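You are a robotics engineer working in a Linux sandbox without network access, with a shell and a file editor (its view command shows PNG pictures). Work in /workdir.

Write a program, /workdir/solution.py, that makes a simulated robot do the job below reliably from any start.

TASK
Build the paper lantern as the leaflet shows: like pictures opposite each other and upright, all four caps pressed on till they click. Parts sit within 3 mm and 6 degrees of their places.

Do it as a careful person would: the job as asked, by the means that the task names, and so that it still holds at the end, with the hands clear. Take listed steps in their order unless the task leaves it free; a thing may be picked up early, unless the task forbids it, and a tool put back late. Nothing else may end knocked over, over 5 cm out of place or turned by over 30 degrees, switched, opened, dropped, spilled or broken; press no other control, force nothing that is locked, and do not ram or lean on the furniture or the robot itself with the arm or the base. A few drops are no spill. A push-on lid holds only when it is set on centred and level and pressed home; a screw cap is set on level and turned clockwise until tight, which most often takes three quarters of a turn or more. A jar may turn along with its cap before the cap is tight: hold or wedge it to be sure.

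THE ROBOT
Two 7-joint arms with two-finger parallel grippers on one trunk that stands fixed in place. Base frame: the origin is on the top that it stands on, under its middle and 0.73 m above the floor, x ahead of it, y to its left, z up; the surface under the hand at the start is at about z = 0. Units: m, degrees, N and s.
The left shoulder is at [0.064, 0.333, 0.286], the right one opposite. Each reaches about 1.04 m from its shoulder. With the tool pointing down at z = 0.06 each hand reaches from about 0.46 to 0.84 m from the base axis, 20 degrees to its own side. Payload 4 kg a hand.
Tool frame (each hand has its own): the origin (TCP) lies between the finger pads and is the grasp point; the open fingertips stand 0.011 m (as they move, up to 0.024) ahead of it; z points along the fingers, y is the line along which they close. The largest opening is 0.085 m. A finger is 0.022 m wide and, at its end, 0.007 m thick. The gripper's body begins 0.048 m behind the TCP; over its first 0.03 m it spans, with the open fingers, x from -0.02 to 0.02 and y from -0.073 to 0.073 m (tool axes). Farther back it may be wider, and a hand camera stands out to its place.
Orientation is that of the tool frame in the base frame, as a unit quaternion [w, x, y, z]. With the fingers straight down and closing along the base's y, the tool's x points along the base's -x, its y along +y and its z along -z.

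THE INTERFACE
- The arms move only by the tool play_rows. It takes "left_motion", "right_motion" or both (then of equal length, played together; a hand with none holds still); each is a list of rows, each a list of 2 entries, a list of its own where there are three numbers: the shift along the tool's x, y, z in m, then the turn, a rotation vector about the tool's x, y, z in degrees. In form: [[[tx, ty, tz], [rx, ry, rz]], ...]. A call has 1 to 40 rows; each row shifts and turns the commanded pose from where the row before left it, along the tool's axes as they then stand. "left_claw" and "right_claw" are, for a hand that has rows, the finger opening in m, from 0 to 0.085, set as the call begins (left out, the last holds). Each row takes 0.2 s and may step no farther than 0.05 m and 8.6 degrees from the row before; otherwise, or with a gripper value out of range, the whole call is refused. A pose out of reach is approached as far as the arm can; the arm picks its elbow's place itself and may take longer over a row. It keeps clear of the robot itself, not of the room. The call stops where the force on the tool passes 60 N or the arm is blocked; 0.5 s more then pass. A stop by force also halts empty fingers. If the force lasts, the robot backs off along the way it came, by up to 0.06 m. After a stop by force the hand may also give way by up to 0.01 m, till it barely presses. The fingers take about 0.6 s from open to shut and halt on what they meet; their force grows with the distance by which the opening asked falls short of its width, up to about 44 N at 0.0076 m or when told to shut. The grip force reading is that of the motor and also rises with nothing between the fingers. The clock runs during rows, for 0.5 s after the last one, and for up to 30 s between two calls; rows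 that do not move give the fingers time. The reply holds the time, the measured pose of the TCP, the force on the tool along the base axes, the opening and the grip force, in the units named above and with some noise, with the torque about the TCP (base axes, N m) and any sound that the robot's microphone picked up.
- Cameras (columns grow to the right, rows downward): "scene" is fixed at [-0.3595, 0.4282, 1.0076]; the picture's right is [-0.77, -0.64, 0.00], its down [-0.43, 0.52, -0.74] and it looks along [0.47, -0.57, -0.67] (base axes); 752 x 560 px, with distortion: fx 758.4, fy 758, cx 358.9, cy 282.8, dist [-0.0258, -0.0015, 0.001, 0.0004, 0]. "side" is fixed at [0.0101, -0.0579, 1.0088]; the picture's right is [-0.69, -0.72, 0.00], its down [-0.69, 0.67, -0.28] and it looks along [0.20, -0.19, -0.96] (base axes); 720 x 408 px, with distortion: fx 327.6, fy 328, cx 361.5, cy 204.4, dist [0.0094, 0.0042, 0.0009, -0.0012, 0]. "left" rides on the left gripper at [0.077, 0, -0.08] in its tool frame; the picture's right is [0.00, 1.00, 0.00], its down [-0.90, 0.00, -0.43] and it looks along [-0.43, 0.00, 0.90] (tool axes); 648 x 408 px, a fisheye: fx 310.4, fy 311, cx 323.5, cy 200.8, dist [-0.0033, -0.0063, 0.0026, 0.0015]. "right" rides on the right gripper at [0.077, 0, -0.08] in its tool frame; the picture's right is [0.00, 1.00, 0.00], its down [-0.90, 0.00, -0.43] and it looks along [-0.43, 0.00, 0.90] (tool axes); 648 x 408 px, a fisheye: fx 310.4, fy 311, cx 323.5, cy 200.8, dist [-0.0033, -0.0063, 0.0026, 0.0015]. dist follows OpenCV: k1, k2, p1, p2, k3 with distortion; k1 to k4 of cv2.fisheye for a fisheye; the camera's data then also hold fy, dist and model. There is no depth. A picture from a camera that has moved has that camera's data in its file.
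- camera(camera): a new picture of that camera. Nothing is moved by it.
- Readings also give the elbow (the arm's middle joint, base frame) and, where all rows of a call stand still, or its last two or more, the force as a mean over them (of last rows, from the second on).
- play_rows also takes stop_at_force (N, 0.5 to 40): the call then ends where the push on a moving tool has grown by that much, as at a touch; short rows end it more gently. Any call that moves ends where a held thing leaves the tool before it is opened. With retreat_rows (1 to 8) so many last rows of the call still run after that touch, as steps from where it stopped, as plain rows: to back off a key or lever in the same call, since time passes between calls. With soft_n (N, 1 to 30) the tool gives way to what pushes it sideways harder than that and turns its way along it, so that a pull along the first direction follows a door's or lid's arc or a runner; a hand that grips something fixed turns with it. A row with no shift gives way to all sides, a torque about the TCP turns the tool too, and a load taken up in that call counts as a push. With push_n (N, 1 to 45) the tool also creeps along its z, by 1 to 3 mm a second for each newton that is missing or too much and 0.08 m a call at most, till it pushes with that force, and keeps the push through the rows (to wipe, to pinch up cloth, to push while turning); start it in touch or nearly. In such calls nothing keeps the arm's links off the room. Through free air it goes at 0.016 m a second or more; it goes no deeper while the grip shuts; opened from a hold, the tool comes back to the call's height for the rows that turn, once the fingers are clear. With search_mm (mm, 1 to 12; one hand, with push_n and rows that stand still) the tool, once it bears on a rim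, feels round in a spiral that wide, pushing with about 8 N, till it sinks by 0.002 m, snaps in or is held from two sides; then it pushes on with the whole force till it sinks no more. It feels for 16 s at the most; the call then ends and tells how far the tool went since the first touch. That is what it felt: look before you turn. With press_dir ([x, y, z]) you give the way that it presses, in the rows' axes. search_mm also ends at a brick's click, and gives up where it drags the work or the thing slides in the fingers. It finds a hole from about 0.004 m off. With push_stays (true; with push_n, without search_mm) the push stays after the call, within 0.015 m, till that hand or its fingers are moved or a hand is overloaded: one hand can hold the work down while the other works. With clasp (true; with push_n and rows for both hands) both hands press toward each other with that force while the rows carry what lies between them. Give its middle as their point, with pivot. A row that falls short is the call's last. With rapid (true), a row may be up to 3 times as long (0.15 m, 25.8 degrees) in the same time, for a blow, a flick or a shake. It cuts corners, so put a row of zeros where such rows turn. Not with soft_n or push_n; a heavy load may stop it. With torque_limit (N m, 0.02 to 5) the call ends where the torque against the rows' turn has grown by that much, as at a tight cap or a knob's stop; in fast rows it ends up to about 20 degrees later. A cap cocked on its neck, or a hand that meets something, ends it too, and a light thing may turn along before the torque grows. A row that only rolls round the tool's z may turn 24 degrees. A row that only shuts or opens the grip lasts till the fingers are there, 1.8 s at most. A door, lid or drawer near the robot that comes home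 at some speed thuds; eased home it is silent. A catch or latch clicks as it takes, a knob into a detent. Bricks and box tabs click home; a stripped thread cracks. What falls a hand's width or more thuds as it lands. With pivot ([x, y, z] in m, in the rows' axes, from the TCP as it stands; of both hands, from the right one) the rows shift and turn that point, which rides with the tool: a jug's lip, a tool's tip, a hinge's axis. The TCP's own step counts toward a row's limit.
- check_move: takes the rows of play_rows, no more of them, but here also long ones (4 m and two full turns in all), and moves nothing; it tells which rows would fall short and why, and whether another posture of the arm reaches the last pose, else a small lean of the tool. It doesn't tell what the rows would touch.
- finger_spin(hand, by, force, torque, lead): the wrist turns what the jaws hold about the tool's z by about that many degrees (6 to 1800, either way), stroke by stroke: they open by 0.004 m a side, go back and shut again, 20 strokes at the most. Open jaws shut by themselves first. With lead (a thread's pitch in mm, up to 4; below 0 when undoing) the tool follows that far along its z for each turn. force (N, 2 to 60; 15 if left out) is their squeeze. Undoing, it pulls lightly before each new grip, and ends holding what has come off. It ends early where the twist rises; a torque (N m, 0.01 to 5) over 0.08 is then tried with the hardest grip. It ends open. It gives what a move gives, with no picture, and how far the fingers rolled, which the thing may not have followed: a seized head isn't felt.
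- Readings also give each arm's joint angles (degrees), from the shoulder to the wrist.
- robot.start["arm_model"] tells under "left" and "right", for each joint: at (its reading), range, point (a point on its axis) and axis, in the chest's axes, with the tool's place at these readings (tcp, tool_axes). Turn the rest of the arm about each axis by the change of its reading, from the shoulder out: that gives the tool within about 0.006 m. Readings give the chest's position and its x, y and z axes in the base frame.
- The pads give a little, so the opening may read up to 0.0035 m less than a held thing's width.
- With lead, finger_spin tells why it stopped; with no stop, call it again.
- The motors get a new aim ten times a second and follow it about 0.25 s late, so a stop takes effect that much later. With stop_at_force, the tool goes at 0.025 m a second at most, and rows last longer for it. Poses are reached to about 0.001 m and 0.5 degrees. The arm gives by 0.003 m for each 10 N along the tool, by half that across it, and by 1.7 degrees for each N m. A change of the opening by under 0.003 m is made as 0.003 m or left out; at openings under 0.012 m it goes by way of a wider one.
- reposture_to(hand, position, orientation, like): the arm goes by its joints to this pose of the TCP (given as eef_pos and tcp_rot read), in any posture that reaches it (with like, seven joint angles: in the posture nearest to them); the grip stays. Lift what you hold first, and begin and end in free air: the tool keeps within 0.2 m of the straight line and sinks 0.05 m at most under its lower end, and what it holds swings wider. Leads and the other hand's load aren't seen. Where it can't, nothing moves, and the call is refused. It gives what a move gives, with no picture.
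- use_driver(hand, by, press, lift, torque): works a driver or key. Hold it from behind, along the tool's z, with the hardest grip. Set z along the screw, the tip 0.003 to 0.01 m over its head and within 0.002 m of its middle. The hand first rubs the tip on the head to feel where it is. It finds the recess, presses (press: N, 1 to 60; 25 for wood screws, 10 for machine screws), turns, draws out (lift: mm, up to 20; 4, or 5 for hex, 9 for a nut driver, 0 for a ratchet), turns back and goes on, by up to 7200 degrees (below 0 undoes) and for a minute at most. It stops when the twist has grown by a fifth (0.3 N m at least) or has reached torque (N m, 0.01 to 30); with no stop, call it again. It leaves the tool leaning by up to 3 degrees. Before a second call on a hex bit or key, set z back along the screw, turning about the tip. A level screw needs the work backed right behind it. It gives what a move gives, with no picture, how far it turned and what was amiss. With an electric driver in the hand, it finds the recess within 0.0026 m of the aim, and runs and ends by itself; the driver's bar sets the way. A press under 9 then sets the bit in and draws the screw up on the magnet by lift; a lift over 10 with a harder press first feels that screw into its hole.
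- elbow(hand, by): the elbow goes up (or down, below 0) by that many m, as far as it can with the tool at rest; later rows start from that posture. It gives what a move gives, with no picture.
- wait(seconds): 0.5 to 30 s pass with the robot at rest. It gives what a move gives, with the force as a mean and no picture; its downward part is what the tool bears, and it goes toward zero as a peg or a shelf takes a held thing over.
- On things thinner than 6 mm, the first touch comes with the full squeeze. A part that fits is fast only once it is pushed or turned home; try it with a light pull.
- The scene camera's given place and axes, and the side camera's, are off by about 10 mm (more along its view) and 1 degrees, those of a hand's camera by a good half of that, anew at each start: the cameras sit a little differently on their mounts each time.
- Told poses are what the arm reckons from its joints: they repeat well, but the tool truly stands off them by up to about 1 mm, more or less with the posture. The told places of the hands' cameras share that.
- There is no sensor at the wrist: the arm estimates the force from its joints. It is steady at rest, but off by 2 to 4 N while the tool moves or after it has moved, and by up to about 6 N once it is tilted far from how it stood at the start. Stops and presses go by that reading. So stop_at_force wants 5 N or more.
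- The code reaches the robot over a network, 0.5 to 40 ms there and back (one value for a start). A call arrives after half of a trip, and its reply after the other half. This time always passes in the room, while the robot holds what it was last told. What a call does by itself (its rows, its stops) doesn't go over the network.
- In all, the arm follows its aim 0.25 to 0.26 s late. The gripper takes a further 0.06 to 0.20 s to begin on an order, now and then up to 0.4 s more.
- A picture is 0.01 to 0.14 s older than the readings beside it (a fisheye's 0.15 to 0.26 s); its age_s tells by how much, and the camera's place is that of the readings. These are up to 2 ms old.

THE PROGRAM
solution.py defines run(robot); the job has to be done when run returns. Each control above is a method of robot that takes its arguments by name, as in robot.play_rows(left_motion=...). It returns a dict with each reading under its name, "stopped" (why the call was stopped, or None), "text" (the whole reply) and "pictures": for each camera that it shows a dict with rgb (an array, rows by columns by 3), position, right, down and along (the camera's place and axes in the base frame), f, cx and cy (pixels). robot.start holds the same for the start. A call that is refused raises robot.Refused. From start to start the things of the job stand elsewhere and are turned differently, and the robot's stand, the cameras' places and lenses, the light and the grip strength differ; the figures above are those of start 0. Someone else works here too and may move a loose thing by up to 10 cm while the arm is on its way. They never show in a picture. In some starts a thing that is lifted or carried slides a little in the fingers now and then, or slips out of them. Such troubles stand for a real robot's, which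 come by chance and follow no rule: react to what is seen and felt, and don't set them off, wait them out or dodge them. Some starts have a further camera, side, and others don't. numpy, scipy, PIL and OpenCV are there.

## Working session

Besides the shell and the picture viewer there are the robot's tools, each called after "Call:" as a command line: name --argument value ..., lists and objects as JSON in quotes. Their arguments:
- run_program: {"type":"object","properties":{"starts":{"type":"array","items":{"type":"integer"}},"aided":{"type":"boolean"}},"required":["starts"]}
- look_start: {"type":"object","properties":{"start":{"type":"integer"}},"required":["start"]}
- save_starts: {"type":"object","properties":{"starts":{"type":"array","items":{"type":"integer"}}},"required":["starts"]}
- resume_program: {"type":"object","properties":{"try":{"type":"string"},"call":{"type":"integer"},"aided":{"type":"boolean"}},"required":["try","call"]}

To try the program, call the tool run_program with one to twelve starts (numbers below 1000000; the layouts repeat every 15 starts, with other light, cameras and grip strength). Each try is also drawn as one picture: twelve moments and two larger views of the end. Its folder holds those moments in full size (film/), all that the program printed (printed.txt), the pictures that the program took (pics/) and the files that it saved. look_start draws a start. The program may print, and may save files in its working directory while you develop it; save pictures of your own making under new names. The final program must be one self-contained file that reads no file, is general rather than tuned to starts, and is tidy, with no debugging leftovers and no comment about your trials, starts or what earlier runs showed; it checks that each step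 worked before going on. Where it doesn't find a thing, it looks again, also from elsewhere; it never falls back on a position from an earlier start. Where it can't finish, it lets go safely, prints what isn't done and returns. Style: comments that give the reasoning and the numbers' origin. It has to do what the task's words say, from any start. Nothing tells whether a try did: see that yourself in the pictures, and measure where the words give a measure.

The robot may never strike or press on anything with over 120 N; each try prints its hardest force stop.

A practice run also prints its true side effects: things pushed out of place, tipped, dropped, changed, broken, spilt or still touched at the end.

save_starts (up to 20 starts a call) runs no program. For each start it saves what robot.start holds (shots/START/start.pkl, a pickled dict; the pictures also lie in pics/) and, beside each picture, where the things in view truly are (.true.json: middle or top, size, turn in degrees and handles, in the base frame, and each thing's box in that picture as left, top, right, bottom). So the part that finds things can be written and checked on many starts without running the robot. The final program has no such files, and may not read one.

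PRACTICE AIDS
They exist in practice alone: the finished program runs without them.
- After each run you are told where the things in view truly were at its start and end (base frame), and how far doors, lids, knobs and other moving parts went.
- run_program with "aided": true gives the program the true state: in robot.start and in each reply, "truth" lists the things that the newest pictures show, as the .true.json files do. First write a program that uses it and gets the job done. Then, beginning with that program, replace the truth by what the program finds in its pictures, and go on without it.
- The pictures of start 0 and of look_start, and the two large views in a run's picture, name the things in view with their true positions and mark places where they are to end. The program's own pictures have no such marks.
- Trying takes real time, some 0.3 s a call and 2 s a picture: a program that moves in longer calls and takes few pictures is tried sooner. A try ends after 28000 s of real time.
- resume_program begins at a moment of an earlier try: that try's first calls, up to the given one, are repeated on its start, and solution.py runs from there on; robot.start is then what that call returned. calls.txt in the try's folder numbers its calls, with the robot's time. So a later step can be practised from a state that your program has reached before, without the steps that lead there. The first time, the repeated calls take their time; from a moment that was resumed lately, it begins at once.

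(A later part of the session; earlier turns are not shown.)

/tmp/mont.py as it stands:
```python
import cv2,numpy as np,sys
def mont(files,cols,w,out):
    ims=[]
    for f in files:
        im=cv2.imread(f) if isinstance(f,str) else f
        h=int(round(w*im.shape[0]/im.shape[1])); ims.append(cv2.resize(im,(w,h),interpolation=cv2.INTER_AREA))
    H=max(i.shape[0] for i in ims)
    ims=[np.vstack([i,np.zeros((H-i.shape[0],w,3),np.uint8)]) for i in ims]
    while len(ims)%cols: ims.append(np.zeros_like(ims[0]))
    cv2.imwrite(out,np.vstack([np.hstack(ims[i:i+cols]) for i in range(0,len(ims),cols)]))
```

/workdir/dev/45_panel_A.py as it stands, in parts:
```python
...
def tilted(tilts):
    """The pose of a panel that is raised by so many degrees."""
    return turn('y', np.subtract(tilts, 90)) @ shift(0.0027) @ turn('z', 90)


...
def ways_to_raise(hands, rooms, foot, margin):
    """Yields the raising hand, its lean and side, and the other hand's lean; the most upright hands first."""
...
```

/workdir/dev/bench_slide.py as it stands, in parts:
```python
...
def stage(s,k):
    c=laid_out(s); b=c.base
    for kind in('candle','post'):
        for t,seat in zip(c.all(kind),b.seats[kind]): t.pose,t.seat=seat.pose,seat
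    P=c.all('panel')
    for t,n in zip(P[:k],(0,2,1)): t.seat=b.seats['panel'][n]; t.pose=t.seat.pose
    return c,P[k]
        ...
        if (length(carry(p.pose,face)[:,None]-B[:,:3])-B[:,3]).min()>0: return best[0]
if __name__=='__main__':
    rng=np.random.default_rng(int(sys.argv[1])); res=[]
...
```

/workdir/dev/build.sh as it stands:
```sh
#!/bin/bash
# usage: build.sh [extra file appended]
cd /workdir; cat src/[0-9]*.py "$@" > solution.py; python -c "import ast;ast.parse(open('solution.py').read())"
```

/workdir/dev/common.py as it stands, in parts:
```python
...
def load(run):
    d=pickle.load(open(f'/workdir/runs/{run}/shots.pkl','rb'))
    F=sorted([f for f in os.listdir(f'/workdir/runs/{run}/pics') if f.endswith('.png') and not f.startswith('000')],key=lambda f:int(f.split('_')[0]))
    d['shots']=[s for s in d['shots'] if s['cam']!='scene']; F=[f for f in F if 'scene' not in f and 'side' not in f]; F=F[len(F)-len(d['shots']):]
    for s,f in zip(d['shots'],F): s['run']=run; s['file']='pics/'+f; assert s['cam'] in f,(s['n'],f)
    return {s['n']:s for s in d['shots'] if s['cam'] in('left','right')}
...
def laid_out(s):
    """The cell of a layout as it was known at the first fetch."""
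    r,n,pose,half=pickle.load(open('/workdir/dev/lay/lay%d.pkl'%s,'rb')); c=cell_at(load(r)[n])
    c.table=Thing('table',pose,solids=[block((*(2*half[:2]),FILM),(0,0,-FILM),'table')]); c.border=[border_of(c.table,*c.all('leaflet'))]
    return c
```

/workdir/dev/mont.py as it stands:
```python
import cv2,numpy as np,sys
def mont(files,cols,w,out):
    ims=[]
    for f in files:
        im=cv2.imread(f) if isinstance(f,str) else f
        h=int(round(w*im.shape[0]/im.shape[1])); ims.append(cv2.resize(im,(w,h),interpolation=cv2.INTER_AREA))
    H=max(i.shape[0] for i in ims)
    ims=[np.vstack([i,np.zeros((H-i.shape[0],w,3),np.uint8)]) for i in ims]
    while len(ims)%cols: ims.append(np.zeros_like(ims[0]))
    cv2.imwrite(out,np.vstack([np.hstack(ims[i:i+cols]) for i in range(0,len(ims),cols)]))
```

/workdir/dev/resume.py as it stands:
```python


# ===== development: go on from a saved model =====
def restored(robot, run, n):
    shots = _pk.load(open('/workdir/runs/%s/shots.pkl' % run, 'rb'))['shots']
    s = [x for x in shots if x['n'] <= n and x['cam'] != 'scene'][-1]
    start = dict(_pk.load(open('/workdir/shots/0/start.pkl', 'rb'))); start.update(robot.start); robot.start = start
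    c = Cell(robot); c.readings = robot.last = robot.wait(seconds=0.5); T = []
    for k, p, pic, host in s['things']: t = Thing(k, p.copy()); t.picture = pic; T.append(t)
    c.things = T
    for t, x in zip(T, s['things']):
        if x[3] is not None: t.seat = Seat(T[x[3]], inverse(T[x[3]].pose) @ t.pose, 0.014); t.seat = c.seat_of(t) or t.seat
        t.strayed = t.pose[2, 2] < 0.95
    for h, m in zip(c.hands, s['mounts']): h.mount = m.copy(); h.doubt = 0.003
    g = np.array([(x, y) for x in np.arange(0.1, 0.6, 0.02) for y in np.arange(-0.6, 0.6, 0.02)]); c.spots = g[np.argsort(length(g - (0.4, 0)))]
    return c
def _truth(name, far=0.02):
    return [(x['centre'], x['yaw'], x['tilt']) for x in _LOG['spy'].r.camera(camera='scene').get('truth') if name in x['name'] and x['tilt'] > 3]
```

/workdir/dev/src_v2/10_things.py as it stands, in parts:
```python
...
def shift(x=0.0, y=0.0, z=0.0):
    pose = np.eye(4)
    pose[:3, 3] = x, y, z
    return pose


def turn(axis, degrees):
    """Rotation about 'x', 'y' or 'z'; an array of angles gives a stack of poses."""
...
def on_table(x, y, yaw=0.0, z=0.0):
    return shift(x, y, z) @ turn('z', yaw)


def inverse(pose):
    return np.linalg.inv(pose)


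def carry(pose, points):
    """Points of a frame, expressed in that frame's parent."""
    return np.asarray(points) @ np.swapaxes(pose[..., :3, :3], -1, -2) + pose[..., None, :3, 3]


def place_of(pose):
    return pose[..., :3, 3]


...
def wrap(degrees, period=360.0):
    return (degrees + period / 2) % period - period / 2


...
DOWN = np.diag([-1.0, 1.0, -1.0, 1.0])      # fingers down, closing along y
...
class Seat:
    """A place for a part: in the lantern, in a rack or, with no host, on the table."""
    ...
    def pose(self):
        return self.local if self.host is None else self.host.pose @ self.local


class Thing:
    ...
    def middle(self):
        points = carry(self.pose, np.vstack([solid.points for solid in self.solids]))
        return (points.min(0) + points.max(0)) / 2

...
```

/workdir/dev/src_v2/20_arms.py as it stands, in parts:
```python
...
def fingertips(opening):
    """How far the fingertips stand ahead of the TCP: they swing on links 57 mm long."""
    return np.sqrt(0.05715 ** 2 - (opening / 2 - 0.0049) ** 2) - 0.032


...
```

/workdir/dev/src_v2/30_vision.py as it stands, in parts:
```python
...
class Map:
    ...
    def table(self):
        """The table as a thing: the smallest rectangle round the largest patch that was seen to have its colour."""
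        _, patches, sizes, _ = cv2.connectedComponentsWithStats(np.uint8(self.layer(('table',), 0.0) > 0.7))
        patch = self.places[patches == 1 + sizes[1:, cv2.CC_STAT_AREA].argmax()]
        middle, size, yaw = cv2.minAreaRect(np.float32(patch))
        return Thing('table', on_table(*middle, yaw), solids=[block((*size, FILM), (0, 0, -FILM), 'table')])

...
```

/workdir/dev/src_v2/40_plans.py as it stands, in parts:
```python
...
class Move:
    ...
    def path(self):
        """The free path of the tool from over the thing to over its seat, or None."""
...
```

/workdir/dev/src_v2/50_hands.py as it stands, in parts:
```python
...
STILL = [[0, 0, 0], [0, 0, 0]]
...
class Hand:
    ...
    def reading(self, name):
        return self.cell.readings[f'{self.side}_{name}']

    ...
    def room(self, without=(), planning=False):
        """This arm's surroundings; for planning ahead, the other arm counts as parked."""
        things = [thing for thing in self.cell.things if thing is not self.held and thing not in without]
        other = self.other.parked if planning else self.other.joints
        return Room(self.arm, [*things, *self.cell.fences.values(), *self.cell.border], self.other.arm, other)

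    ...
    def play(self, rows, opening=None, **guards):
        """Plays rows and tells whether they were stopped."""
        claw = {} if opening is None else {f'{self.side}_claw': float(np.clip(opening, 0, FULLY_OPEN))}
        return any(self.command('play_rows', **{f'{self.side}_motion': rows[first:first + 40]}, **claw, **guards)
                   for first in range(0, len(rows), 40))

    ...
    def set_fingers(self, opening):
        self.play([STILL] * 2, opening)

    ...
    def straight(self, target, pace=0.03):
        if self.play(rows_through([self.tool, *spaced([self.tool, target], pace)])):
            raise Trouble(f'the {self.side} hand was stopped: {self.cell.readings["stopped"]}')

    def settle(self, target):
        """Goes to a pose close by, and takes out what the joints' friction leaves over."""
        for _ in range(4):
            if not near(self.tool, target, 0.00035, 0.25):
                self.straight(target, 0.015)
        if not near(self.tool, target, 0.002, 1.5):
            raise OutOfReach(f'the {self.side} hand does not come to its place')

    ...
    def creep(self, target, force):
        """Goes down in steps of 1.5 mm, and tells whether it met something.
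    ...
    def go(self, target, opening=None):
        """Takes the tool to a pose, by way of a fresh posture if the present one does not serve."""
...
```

```bash
cd /workdir && for s in 0 1 2 3 4 5 6 7; do echo == 300$s; grep -h "NOTE\|Going on\|Cannot\|^MOVE.*panel" runs/057_start300$s/printed.txt | grep -v "slipped out\|skipped" | cut -c1-150; done
```

```text
== 3000
MOVE [351] t=468 left panel [0.337 0.026 0.006] to base cost 3 lean 0/0 cpu 0.6
NOTE dropping at row 12 of 15 [ 0.279 -0.098  0.324] call 374
MOVE [537] t=739 left panel [ 0.261 -0.066  0.044] to base cost 110 lean 66/30 cpu 2.7
MOVE [601] t=824 left panel [0.204 0.03  0.006] to base cost 3 lean 0/0 cpu 0.4
NOTE dropping at row 5 of 17 [0.205 0.029 0.33 ] call 623
MOVE [664] t=913 left panel [0.208 0.036 0.017] to base cost 16 lean 14/0 cpu 0.6
MOVE [720] t=984 left panel [0.297 0.029 0.006] to base cost 7 lean 5/0 cpu 2.0
NOTE dropping at row 11 of 17 [ 0.276 -0.085  0.358] call 740
MOVE [779] t=1061 left panel [0.256 0.031 0.006] to base cost 5 lean 3/0 cpu 1.5
NOTE dropping at row 11 of 16 [ 0.259 -0.108  0.336] call 800
Cannot finish: a panel is nowhere to be seen
== 3001
MOVE [346] t=458 left panel [0.343 0.139 0.006] to base cost 3 lean 0/0 cpu 0.4
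NOTE dropping at row 2 of 23 [0.342 0.138 0.216] call 371
MOVE [464] t=644 right panel [0.21  0.14  0.006] to base cost 3 lean 0/0 cpu 0.5
NOTE dropping at row 7 of 16 [0.235 0.091 0.307] call 490
NOTE lies [0.366 0.143 0.041] up [0.001 0.986 0.166] err [-0.1 -0.5 -1.7] -0.7 t79 toadstool call 658
NOTE lies [0.332 0.003 0.019] up [-0.136  0.984  0.118] err [0.5 0.8 0.7] -0.0 t97 toadstool call 658
MOVE [658] t=944 left panel [0.254 0.139 0.006] to base cost 7 lean 4/0 cpu 0.6
MOVE [716] t=1017 left panel [0.3   0.139 0.007] to base cost 7 lean 4/0 cpu 0.5
NOTE dropping at row 13 of 16 [ 0.242 -0.129  0.319] call 736
MOVE [771] t=1088 right panel [ 0.214 -0.162  0.027] to panel rack cost 121 lean 51/30 cpu 3.2
Going on after this: the panel does not go into the panel rack
Going on after this: every way with the panel has failed once
NOTE lies [0.347 0.144 0.032] up [0.02  1.    0.007] err [0.5 1.1 1.4] 0.5 t90 toadstool call 1651
NOTE lies [ 0.038 -0.628  0.009] up [ 0.113  0.994 -0.   ] err [-1.2  1.3  0.3] -0.3 t90 fir call 1651
Cannot finish: done
== 3002
MOVE [341] t=422 left panel [0.209 0.091 0.006] to base cost 8 lean 0/0 cpu 1.6
NOTE dropping at row 6 of 19 [0.218 0.08  0.349] call 361
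MOVE [422] t=540 right panel [0.099 0.175 0.006] to base cost 11 lean 0/0 cpu 10.2
NOTE dropping at row 41 of 53 [ 0.281 -0.115  0.234] call 444
NOTE lies [0.249 0.209 0.073] up [-0.877 -0.32   0.358] err [1.5 0.2 1. ] 2.7 t69 toadstool call 488
NOTE lies [ 0.15  -0.014  0.004] up [-0.012 -1.     0.008] err [-1.2 -0.6  0.5] -0.2 t90 toadstool call 488
MOVE [488] t=654 left panel [0.167 0.123 0.006] to base cost 20 lean 2/0 cpu 2.6
NOTE dropping at row 2 of 27 [0.174 0.129 0.232] call 508
NOTE lies [0.24  0.214 0.031] up [-0.007 -1.     0.025] err [-0.4 -0.3  1.5] -0.0 t91 toadstool call 575
MOVE [575] t=787 right panel [0.129 0.151 0.006] to base cost 6 lean 3/0 cpu 0.4
NOTE dropping at row 6 of 16 [0.207 0.209 0.213] call 595
Cannot finish: a panel is nowhere to be seen
== 3003
Going on after this: the left hand does not come to its place
MOVE [382] t=458 right panel [ 0.505 -0.32   0.006] to base cost 2 lean 0/0 cpu 0.4
NOTE dropping at row 12 of 20 [ 0.554 -0.12   0.268] call 407
MOVE [446] t=550 right panel [ 0.389 -0.246  0.006] to base cost 1 lean 0/0 cpu 0.6
NOTE dropping at row 20 of 21 [ 0.52  -0.006  0.32 ] call 467
Going on after this: every way with the panel has failed once
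NOTE lies [ 0.617 -0.153  0.003] up [-0. -1.  0.] err [ 0.1 -1.4 -0.3] 0.1 t90 toadstool call 504
MOVE [504] t=626 right panel [ 0.426 -0.27   0.006] to base cost 4 lean 0/0 cpu 0.8
MOVE [553] t=689 right panel [ 0.429 -0.272  0.006] to base cost 5 lean 2/0 cpu 0.9
MOVE [606] t=750 right panel [ 0.466 -0.296  0.006] to base cost 4 lean 0/0 cpu 0.2
NOTE dropping at row 10 of 23 [ 0.48  -0.147  0.215] call 623
NOTE lies [ 0.552 -0.126  0.007] up [ 0.05  -0.998  0.022] err [ 1.1  1.3 -1.1] 0.0 t88 fir call 677
Cannot finish: done
== 3004
MOVE [367] t=485 left panel [0.1   0.025 0.006] to base cost 9 lean 0/0 cpu 0.5
NOTE dropping at row 8 of 12 [ 0.087 -0.147  0.295] call 393
MOVE [434] t=595 left panel [0.235 0.021 0.006] to base cost 1 lean 0/0 cpu 0.4
NOTE dropping at row 2 of 17 [0.236 0.021 0.216] call 455
MOVE [568] t=796 left panel [0.233 0.02  0.006] to base cost 3 lean 2/0 cpu 0.4
NOTE lies [-0.022 -0.203  0.019] up [ 0.239 -0.97   0.037] err [0.6 0.1 1.6] 0.1 t92 toadstool call 620
MOVE [620] t=853 left panel [0.145 0.024 0.006] to base cost 43 lean 15/15 cpu 0.7
Going on after this: the left arm cannot bring the panel to its place that way
MOVE [628] t=862 left panel [0.143 0.024 0.006] to base cost 65 lean 30/30 cpu 0.7
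NOTE dropping at row 16 of 17 [ 0.106 -0.227  0.318] call 643
MOVE [681] t=932 left panel [0.188 0.023 0.006] to base cost 4 lean 0/0 cpu 0.1
NOTE dropping at row 3 of 22 [0.187 0.023 0.24 ] call 701
Going on after this: every way with the panel has failed once
NOTE lies [0.314 0.15  0.003] up [-0. -1.  0.] err [-0.3 -0.2 -0.3] 0.1 t90 fir call 740
Cannot finish: done
== 3005
MOVE [349] t=428 left panel [0.239 0.025 0.006] to base cost 5 lean 0/0 cpu 1.1
NOTE dropping at row 18 of 21 [0.404 0.254 0.338] call 370
Going on after this: the post cannot be gripped again and stays as it is
MOVE [606] t=783 left panel [0.397 0.26  0.027] to base cost 23 lean 18/0 cpu 0.7
MOVE [661] t=843 left panel [0.118 0.083 0.006] to base cost 15 lean 0/0 cpu 1.3
NOTE dropping at row 4 of 20 [0.122 0.078 0.303] call 681
MOVE [722] t=927 left panel [0.12  0.083 0.006] to base cost 15 lean 0/0 cpu 1.3
MOVE [784] t=1008 left panel [0.202 0.044 0.006] to base cost 2 lean 0/0 cpu 0.7
NOTE dropping at row 14 of 18 [0.424 0.187 0.339] call 801
== 3006
MOVE [344] t=437 right panel [ 0.463 -0.28   0.006] to base cost 4 lean 1/0 cpu 0.8
NOTE dropping at row 4 of 20 [ 0.411 -0.227  0.272] call 369
MOVE [407] t=524 right panel [ 0.595 -0.292  0.006] to base cost 4 lean 0/0 cpu 0.8
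NOTE dropping at row 13 of 20 [ 0.523 -0.017  0.307] call 428
NOTE lies [ 0.335 -0.228  0.004] up [-0.012 -1.     0.006] err [-0.3 -0.4  0.5] -0.3 t90 toadstool call 470
NOTE lies [0.51  0.004 0.019] up [ 0.116 -0.982  0.152] err [-0.6  0.2  1.1] 0.3 t81 toadstool call 470
MOVE [470] t=616 right panel [ 0.55  -0.288  0.006] to base cost 3 lean 0/0 cpu 0.7
NOTE dropping at row 3 of 19 [ 0.563 -0.221  0.248] call 495
Cannot finish: a cap is nowhere to be seen
== 3007
MOVE [366] t=496 right panel [0.213 0.319 0.006] to base cost 3 lean 0/0 cpu 0.7
NOTE dropping at row 14 of 22 [0.204 0.085 0.47 ] call 391
MOVE [431] t=590 left panel [0.347 0.299 0.006] to base cost 3 lean 0/0 cpu 0.7
NOTE dropping at row 7 of 23 [0.349 0.164 0.217] call 456
NOTE lies [0.145 0.21  0.052] up [ 1. -0.  0.] err [-0.4 -0.5  0. ] 89.9 t90 toadstool call 497
NOTE lies [0.334 0.132 0.003] up [-0. -1.  0.] err [ 0.5  0.  -0.3] 0.2 t90 toadstool call 497
MOVE [497] t=684 right panel [0.309 0.305 0.006] to base cost 7 lean 1/0 cpu 1.1
NOTE dropping at row 18 of 21 [0.168 0.068 0.318] call 523
MOVE [566] t=792 right panel [0.264 0.311 0.006] to base cost 1 lean 0/0 cpu 0.7
NOTE dropping at row 3 of 15 [0.239 0.257 0.254] call 592
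NOTE lies [0.088 0.185 0.003] up [0. 1. 0.] err [-0.  -0.2 -0.3] 0.0 t90 toadstool call 848
NOTE lies [ 0.241 -0.191  0.027] up [-0.001 -1.    -0.002] err [ 0.  -0.6  0.4] 0.2 t90 fir call 848
NOTE lies [0.138 0.176 0.009] up [-0.01  1.    0.  ] err [ 0.  -0.1  0.6] 0.4 t90 fir call 848
Cannot finish: done
```

```bash
cd /workdir && dev/build.sh dev/45_panel_A.py && cat > dev/cases.py <<'E'
import sys; sys.path.insert(0,'dev')
from common import *
def cases(pat='runs/*/fall*.pkl'):
    seen=[]
    for f in sorted(glob.glob(pat)):
        d=pickle.load(open(f,'rb')); s=int(f.split('start')[1].split('/')[0]); c=laid_out(s%15)
        T=[Thing(k,p.copy()) for k,p,_,_ in d['things']]
        for t,x in zip(T,d['things']):
            t.picture=x[2]
            if x[3] is not None: t.seat=Seat(T[x[3]],inverse(T[x[3]].pose)@t.pose,0.014)
        p=T[d['n']]; p.strayed=True
        c.things=[t for t in T if t is p or t.kind!='panel' or t.host]
        yield f.split('/')[1][4:]+f[-5],c,p
def plan_view(c,p,scale=420,extra=()):
    im=np.full((400,400,3),235,np.uint8); o=np.r_[0.3,np.clip(p.middle[1],-0.2,0.2)]
    px=lambda P:np.int32(np.c_[200-(P[:,1]-o[1])*scale,200-(P[:,0]-o[0])*scale])
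    cv2.fillConvexPoly(im,cv2.convexHull(px(carry(c.table.pose,c.table.solids[0].points))),(230,200,170))
    col={'brown':(40,50,90),'orange':(60,140,230),'wood':(120,200,220),'white':(255,255,255)}
    for t in sorted(c.things,key=lambda t:(t is p,t.middle[2]))+list(extra):
        for s in t.solids:
            if not s.mark:
                h=cv2.convexHull(px(carry(t.pose,s.points)))
                if t is p or t in extra: cv2.polylines(im,[h],True,(0,0,255) if t is p else (0,160,0),1)
                else: cv2.fillConvexPoly(im,h,col.get(s.colour,(0,0,0))); cv2.polylines(im,[h],True,(0,0,0),1)
    for t in (p,*extra):
        a=px(carry(t.pose,[(0,0,0.065),(0,0,0.13)])); cv2.line(im,tuple(a[0].tolist()),tuple(a[1].tolist()),(0,0,255),1)
    for q in [h.arm.foot for h in c.hands]+[np.zeros(3)]: cv2.circle(im,tuple(px(q[None])[0].tolist()),int(0.05*scale),(90,90,90),-1)
    return im
if __name__=='__main__':
    ims=[]
    for name,c,p in cases():
        im=plan_view(c,p); cv2.putText(im,'%s t%.0f z%.0f'%(name,np.degrees(np.arccos(abs(p.pose[2,1]))),p.middle[2]*1e3),(5,15),0,0.5,(0,0,0)); ims.append(im)
    mont(ims,5,400,'/tmp/m.png')
E
OPENBLAS_NUM_THREADS=1 python dev/cases.py
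```

```text
/workdir/dev/cases.py:32: RuntimeWarning: invalid value encountered in arccos
  im=plan_view(c,p); cv2.putText(im,'%s t%.0f z%.0f'%(name,np.degrees(np.arccos(abs(p.pose[2,1]))),p.middle[2]*1e3),(5,15),0,0.5,(0,0,0)); ims.append(im)
```

View /tmp/m.png

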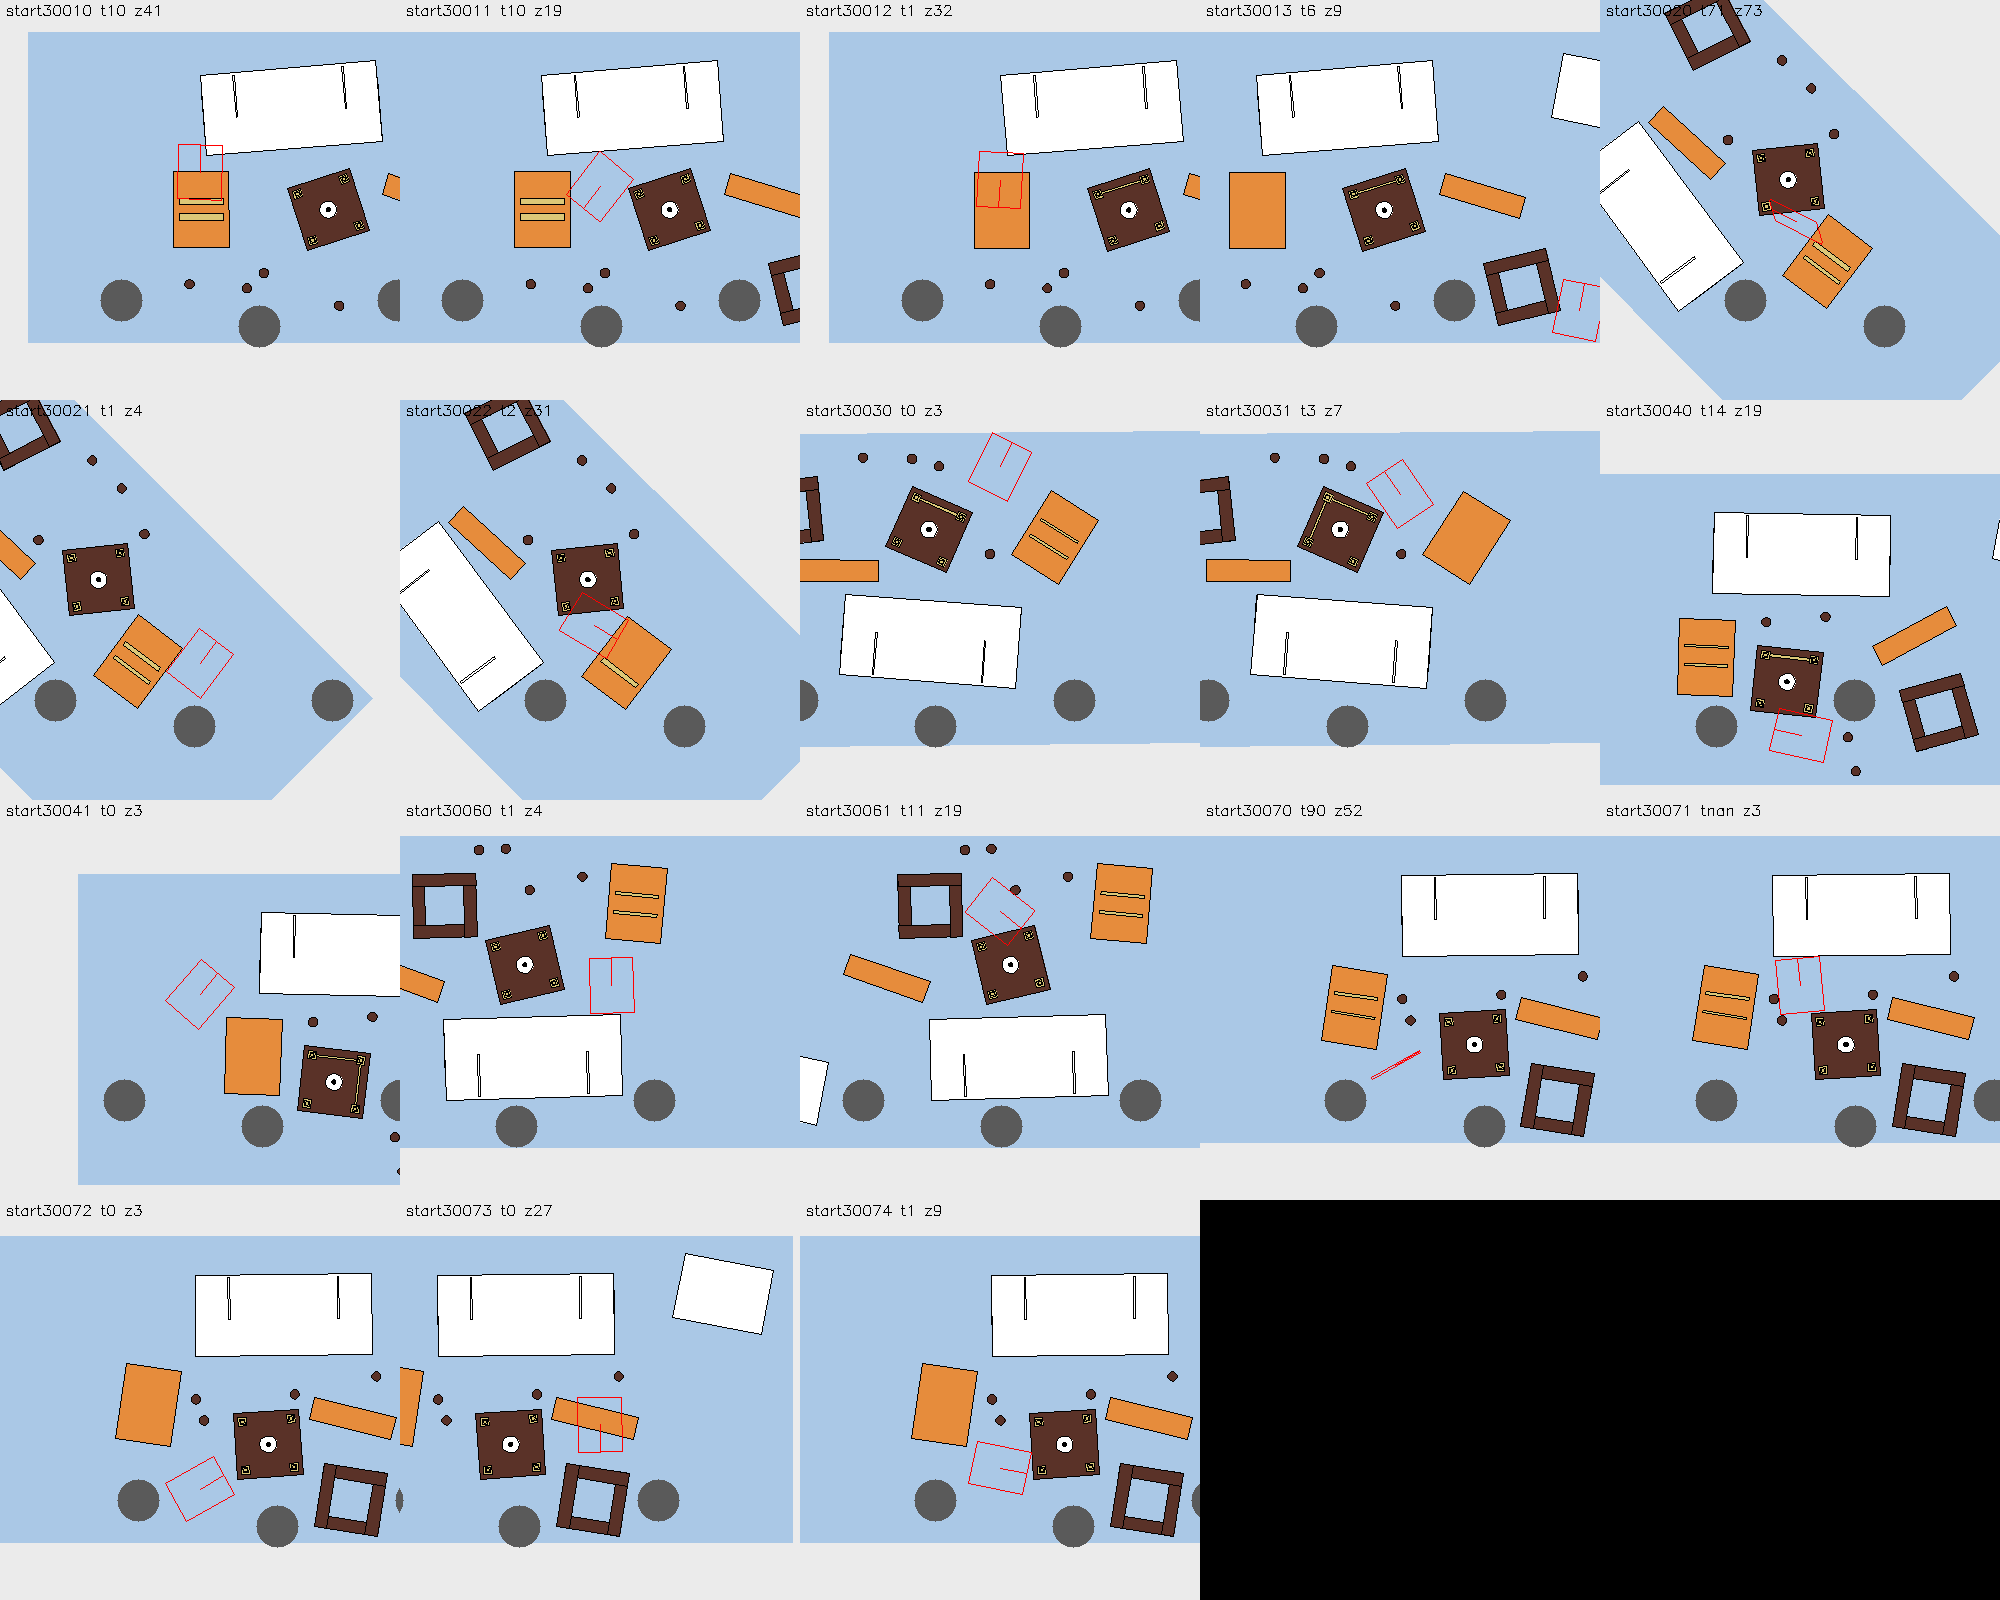

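```bash
cd /workdir && cat > /tmp/f1.py <<'E'
import sys; sys.path.insert(0,'dev')
from bench_slide import *
from cases import *
ims=[]
for s in range(15):
    c,p=stage(s,1); rooms=[h.room([p],planning=True) for h in c.hands]; t0=time.time(); ok=[]
    for x in np.arange(0.1,0.8,0.05):
        for y in np.arange(-0.55,0.56,0.05):
            if (np.abs(carry(inverse(c.table.pose),[(x,y,0)])[0])>c.table.solids[0].half-0.085)[:2].any(): continue
            for yaw in range(0,360,30):
                foot=on_table(x,y,yaw)@shift(0.065)
                if any(ways_to_raise(c.hands,rooms,foot,0.01)): ok.append(Thing('panel',foot@tilted(0)))
    print(s,len(ok),'%.0fs'%(time.time()-t0),flush=True)
    p.pose=shift(0,0,0)@p.pose; ims.append(plan_view(c,p,300,ok[::max(1,len(ok)//25)]))
mont(ims,5,400,'/tmp/m.png')
E
OPENBLAS_NUM_THREADS=1 python /tmp/f1.py
```

```text
0 140 9s
1 19 8s
2 45 6s
3 13 8s
4 51 7s
5 6 4s
6 7 8s
7 29 8s
8 189 10s
9 7 9s
10 41 8s
11 1 4s
12 49 9s
13 13 9s
14 9 9s
```

View /tmp/m.png

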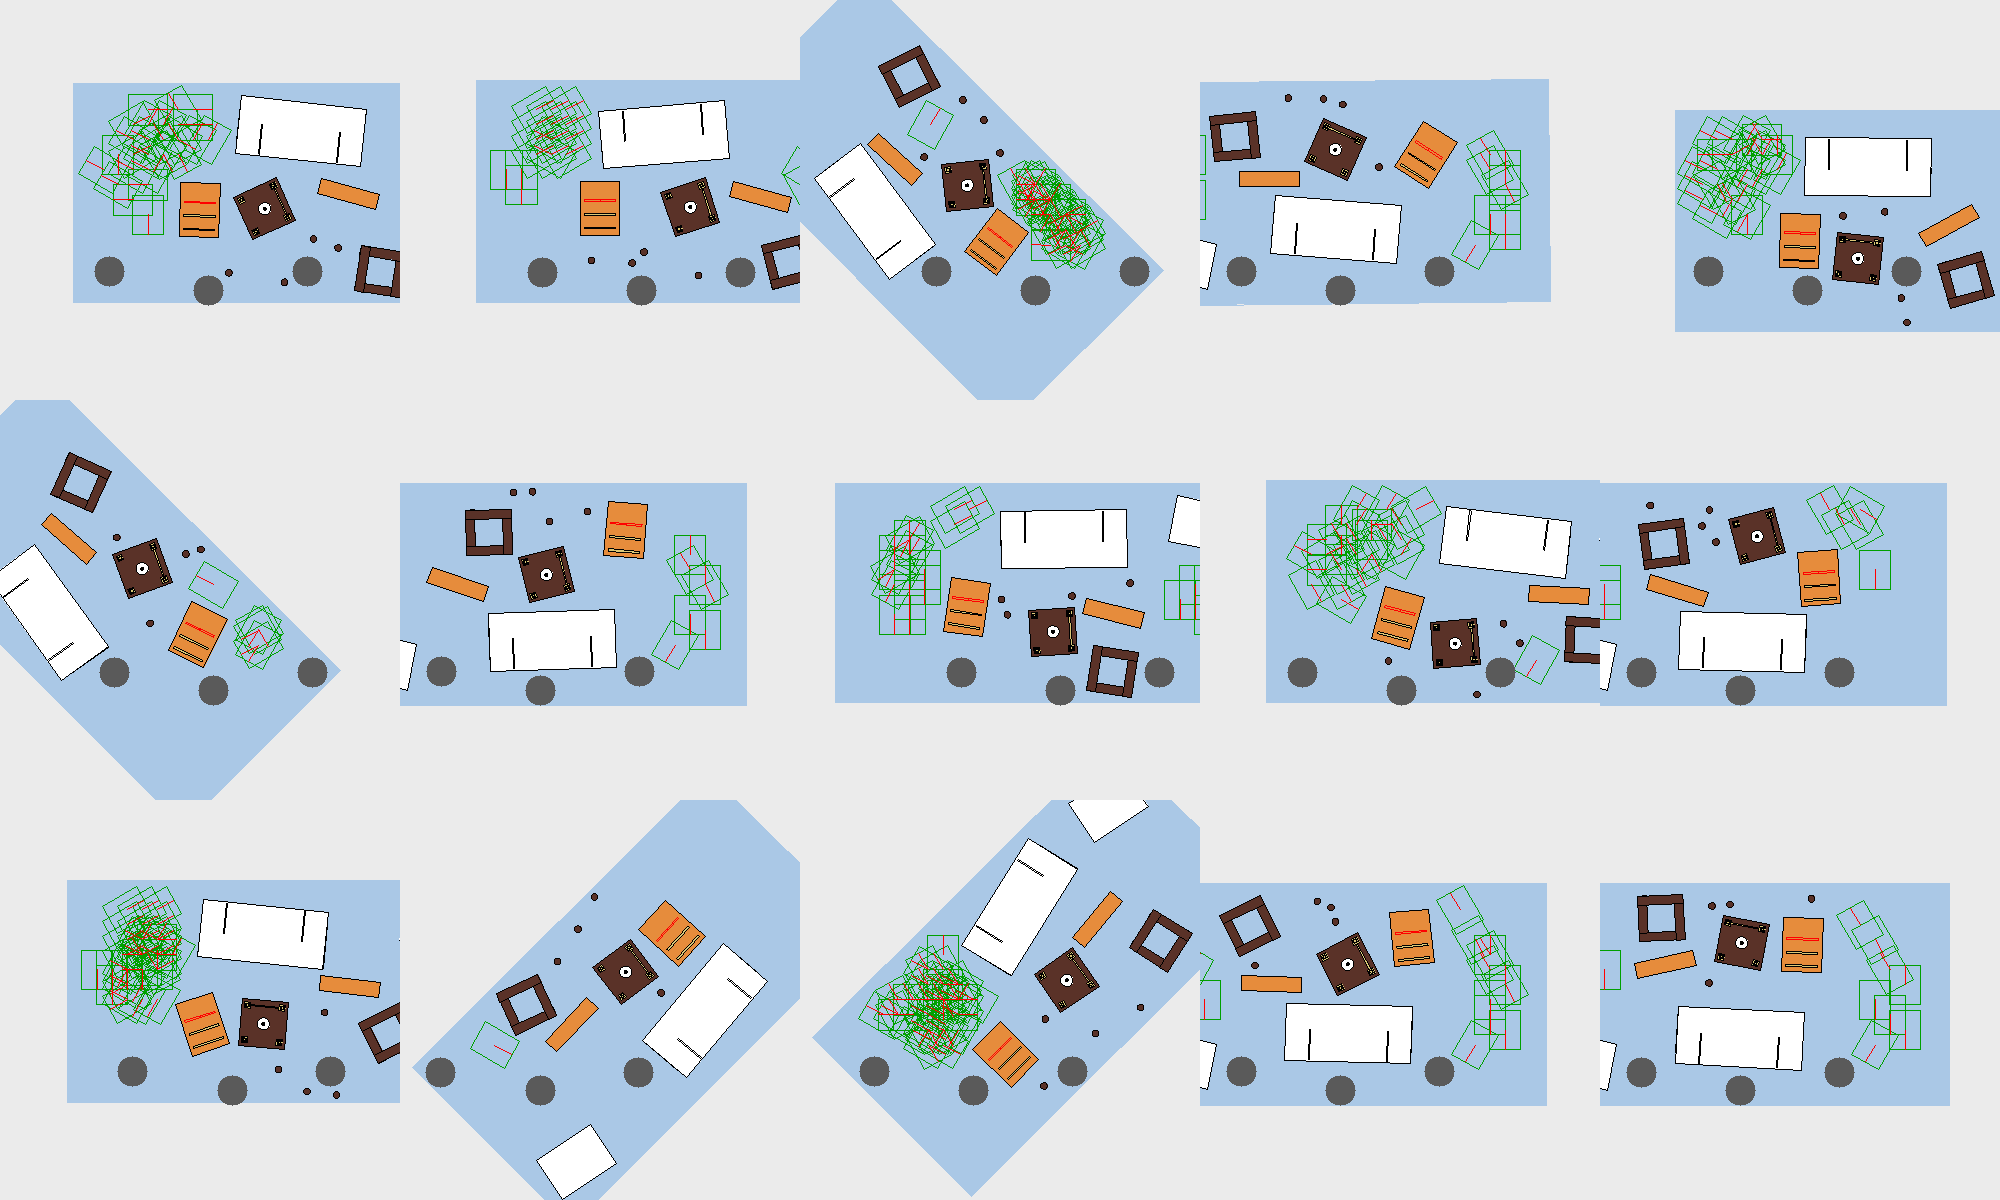

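```bash
cd /workdir && grep -il "corner" dev/exp*.py; head -c 1500 dev/exp_panel.py; for n in 5 6 7 8 9; do echo; echo "--- exp$n"; head -c 900 dev/exp$n.py; done
```

```text
dev/exp10.py
dev/exp12.py
dev/exp2.py


def _truth(name):
    return [(x['centre'], x['yaw'], x['tilt'], x['size']) for x in _LOG['spy'].r.camera(camera='scene').get('truth') if name in x['name']]
def _build(self):
    cell = self.cell
    HANDLING['panel'].rests = [STANDING]
    part = cell.all('panel')[0]
    spare = [s for s in cell.spare_seats(part) if s.host is None and place_of(s.pose)[0] > 0.3]
    print('spare', [place_of(s.pose) for s in spare])
    move = self.move = best_move(cell.hands, [part], spare[:1]); hand = move.hand
    self.fetch(move)
    hand.go(shift(z=0.02) @ move.goal @ hand.grip)
    hand.straight(hand.tool @ turn('x', 15))
    try: hand.play([STILL] * 5, 0.085)
    except Trouble as t: print(t)
    hand.straight(shift(z=0.05) @ hand.tool)
    self.move = None; print(_truth('panel')); self.recover()
    print('found', part.pose, _truth('panel'))
    for local in (shift(0, 0, 0.130 - 0.0045), shift(0.052 - 0.0045, 0, 0.065), shift(0, 0, 0.0045)):
        p = place_of(part.pose @ local); d = p - part.middle; yaw = np.degrees(np.arctan2(d[1], d[0])) + 90
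        for y in (yaw, yaw + 180):
            tool = on_table(p[0], p[1], y, fingertips(0.022)) @ DOWN
            try: hand.go(shift(z=0.06) @ tool, 0.022); break
            except Trouble as t: print(t)
        hand.steady_look()
        hand.settle(shift(z=0.012) @ tool)
        hit = hand.creep(shift(z=-0.004) @ tool, 3)
        print('touch', hit, 'tip height', hand.tool[2, 3] - fingertips(0.022), hand.reading('contact_force'))
     
--- exp5


def _run(robot):
    cell = restored(robot, '024_start3', 190); hand = cell.hands[1]
    part = [p for p in cell.all('panel') if p.strayed][0]
    x, y, _ = part.middle
    tool = on_table(x, y, 86, fingertips(0.08) + 0.0054) @ DOWN
    hand.go(shift(z=0.05) @ tool, 0.08)
    hand.settle(shift(z=0.003) @ tool); hand.play([STILL] * 3)
    print('before', hand.reading('opening'), hand.reading('contact_force'), _truth('panel'))
    hand.creep(shift(z=-0.004) @ tool, 3)
    print('pressed', place_of(hand.tool), hand.reading('contact_force'), _truth('panel'))
    for move, yaw, push in (((-0.03, 0, 0), 0, 0), ((0, 0.02, 0), 0, 0), ((0, 0, 0), 30, 0), ((0.02, -0.01, 0), -20, 5), ((-0.02, 0, 0), -20, 10), ((0.0, 0.01, 0), 10, 3)):
        t = shift(*move) @ hand.tool @ turn('z', -yaw)
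        hand.play(rows_through([hand.tool, *spaced([hand.tool, t], 0.006, 4)]) + [STILL] * 2, **({'push_n': p
--- exp6


def _run(robot):
    cell = Cell(robot); cell.survey(); cell.inspect('panel')
    b = Builder(cell)
    move = best_move(cell.hands[:1], cell.all('panel'), cell.base.seats['panel']); hand = move.hand
    b.fetch(move)
    # lean it toward +y over the open table and let go
    pose = on_table(0.45, 0.17, 0, 0.004) @ turn('x', -35)
    for twin in (0, 180):
        try: hand.go(shift(z=0.03) @ pose @ turn('z', twin) @ hand.grip); break
        except OutOfReach: pass
    hand.straight(shift(z=-0.03) @ hand.tool, 0.01); hand.held = None
    hand.set_fingers(0.04); hand.straight(hand.tool @ shift(z=-0.05), 0.01)
    hand.park(); hand.steady_look(); print(_truth('panel'), _LOG['spy'].n)

--- exp7


def _run(robot):
    cell = restored(robot, '034_start0', 147); hand = cell.hands[1]
    cell.things = [t for t in cell.things if t.kind != 'panel' or t.host]
    (c, yaw, _), = _truth('panel')
    L, H, SIG = 0.104, 0.002, _SIG
    G = on_table(c[0], c[1], yaw - 180) @ shift(-L / 2)
    def tool(theta, rho, opening, along=0.0, sink=0.0, side=1):
        return (shift(z=-sink) @ G @ turn('y', -theta) @ shift(L + along, 0, H) @ turn('y', rho) @ turn('x', -SIG) @ shift(0, -0.011 * np.sign(SIG), 0) @ turn('z', 90 * side) @ DOWN
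                @ shift(0, side * opening / 2, -fingertips(opening)))
    flush = lambda opening: np.degrees(np.arcsin((0.0054 - H) / opening))
    def show(what): print(what, place_of(hand.tool), 'lean %.0f' % lean_of(hand.tool), hand.reading('contact_force'), hand.reading('opening'), hand.reading('grasp_force'), _truth('panel'))
    op = 0.082
    hand.go(tool(0,
--- exp8


def _run(robot):
    cell = restored(robot, '034_start0', 147); hand = cell.hands[1]
    cell.things = [t for t in cell.things if t.kind != 'panel' or t.host]
    rack = cell.all('panel rack')[0]
    def truth():
        T = robot.r.camera(camera='scene').get('truth')
        return [(x['centre'], x['yaw'], x['tilt']) for x in T if ('panel' in x['name'] and (x['centre'][1] > 0.08 or 'rack' in x['name']))]
    def show(what): print(what, place_of(hand.tool), 'lean %.0f' % lean_of(hand.tool), hand.reading('contact_force'), hand.reading('opening'), truth())
    op = 0.05
    def tool(sheet, half, gap): return sheet @ shift(-half - 0.011, 0, gap + fingertips(op)) @ DOWN
    def follow(poses, pace):
        hand.play(rows_through([hand.tool, *spaced([hand.tool, *poses], pace)]))
    def land(sheet, half):
        hand.go(tool(sheet, half + 0.008, 0.04), op); hand.settle(tool(sheet, half + 0
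--- exp9


def _run(robot):
    cell = restored(robot, '034_start0', 147); hand = cell.hands[1]
    cell.things = []
    def truth():
        T = robot.r.camera(camera='scene').get('truth')
        return [(x['centre'], x['yaw'], x['tilt']) for x in T if ('panel' in x['name'] and (x['centre'][1] > 0.04 or 'rack' in x['name']))]
    def show(what): print(what, np.round(place_of(hand.tool) * 1000, 1), 'lean %.1f' % lean_of(hand.tool), hand.reading('contact_force'), hand.reading('opening'), truth())
    g = -0.0011
    for mode, op, lean, gap in _VARIANTS:
        (c, yaw, tilt), (rc, ryaw, _) = truth()
        print('variant', mode, op, lean, gap)
        wall = on_table(c[0], c[1], -90 + wrap(yaw, 90)) @ shift(0.065)
        def arc(theta, advance, short=0.0):
            p = carry(wall @ shift(advance) @ turn('y', theta), [(-0.13 + short, 0, gap)])[0]
            at = shift(*p) @ shift(z=g) @ tur
```

```bash
cd /workdir && cat > dev/exp13.py <<'E'


def _run(robot):
    cell = restored(robot, '034_start0', 147); hand = cell.hands[0]
    cell.things = [t for t in cell.things if t.kind != 'panel' or t.host]
    def truth():
        T = robot.r.camera(camera='scene').get('truth')
        return [(x['centre'], x['yaw'], x['tilt']) for x in T if ('panel' in x['name'] and x['centre'][1] > 0.08)]
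    def show(what): print(what, np.round(place_of(hand.tool) * 1000, 1), hand.reading('contact_force'), hand.reading('opening'), hand.reading('grasp_force'), truth())
    for g, lean, ask in ((0.06, 0, 0.056), (0.03, 0, 0.0), (0.05, 25, 0.045), (0.05, -25, 0.045)):
        (c, yaw, _), = truth()
        G = on_table(c[0], c[1], -90 + wrap(yaw, 90)) @ shift(0.065)
        corner = G @ shift(-0.13, 0.052) @ turn('z', -45)       # x points into the panel
        tool = corner @ shift(g / 2, 0, 0.0005) @ turn('y', lean) @ shift(-0.011 if lean >= 0 else -0.011) @ turn('z', 180) @ DOWN @ shift(z=-fingertips(g))
        tool = shift(z=max(0, 0.0005 - carry(tool, [(x, 0, fingertips(g)) for x in (-0.011, 0.011)])[:, 2].min())) @ tool
        hand.go(shift(z=0.05) @ tool, g + 0.008); hand.settle(shift(z=0.004) @ tool); hand.creep(shift(z=-0.008) @ tool, 3); show('down')
        hand.settle(shift(z=0.0025) @ hand.tool); show('up a bit')
        hand.play([STILL] * 4, ask); show('shut')
        hand.play([STILL] * 4); show('later')
        hand.straight(shift(z=0.02) @ hand.tool, 0.005); show('lifted')
        hand.play([STILL] * 10); show('later')
        hand.set_fingers(0.08); hand.straight(shift(z=0.05) @ hand.tool)
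E
dev/build.sh dev/trace.py dev/resume.py dev/exp13.py
```

```text
(no output)
```

Call:
resume_program --try "034_start0" --call 147 --aided true

```text
start 0: the program ran to its end; ended at 341 s after 115 calls; force stops 0; side effects: none; picture: runs/058_start0/film.png
truly, at the start (base frame, m): lantern base middle [0.272, -0.188, 0.013], turned -66.0 degrees; battery candle middle [0.03, -0.193, 0.036], turned 2.0 degrees; grooved post middle [0.342, -0.397, 0.095], turned -106.0 degrees; grooved post middle [0.329, -0.445, 0.095], turned -16.0 degrees; grooved post middle [0.315, -0.493, 0.095], turned -106.0 degrees; grooved post middle [0.301, -0.541, 0.095], turned 164.0 degrees; toadstool panel middle [0.201, 0.03, 0.071], turned -92.0 degrees; fir panel middle [0.246, 0.029, 0.071], turned -92.0 degrees; toadstool panel middle [0.336, 0.026, 0.071], turned -92.0 degrees; fir panel middle [0.291, 0.027, 0.071], turned -92.0 degrees; crown frame middle [0.061, -0.575, 0.006], turned -9.0 degrees; post cap middle [0.059, -0.069, 0.011], turned -114.0 degrees; post cap middle [0.028, -0.255, 0.011], turned 112.0 degrees; post cap middle [0.17, -0.352, 0.011], turned 143.0 degrees; post cap middle [0.141, -0.434, 0.011], turned -18.0 degrees; panel rack middle [0.266, 0.028, 0.014], turned -92.0 degrees
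truly, at the end (base frame, m): lantern base middle [0.272, -0.188, 0.013], turned -66.0 degrees; battery candle middle [0.03, -0.193, 0.036], turned 2.0 degrees; grooved post middle [0.342, -0.397, 0.095], turned -106.0 degrees; grooved post middle [0.329, -0.445, 0.095], turned -16.0 degrees; grooved post middle [0.315, -0.493, 0.095], turned -106.0 degrees; grooved post middle [0.301, -0.541, 0.095], turned 164.0 degrees; toadstool panel middle [0.202, 0.031, 0.071], turned -92.0 degrees; fir panel middle [0.247, 0.029, 0.071], turned -92.0 degrees; toadstool panel middle [0.337, 0.025, 0.071], turned -92.0 degrees; fir panel middle [0.429, 0.207, 0.003], turned -176.0 degrees; crown frame middle [0.061, -0.575, 0.006], turned -9.0 degrees; post cap middle [0.059, -0.069, 0.011], turned -114.0 degrees; post cap middle [0.028, -0.255, 0.011], turned 112.0 degrees; post cap middle [0.17, -0.352, 0.011], turned 143.0 degrees; post cap middle [0.141, -0.434, 0.011], turned -18.0 degrees; panel rack middle [0.268, 0.028, 0.014], turned -92.0 degrees
```

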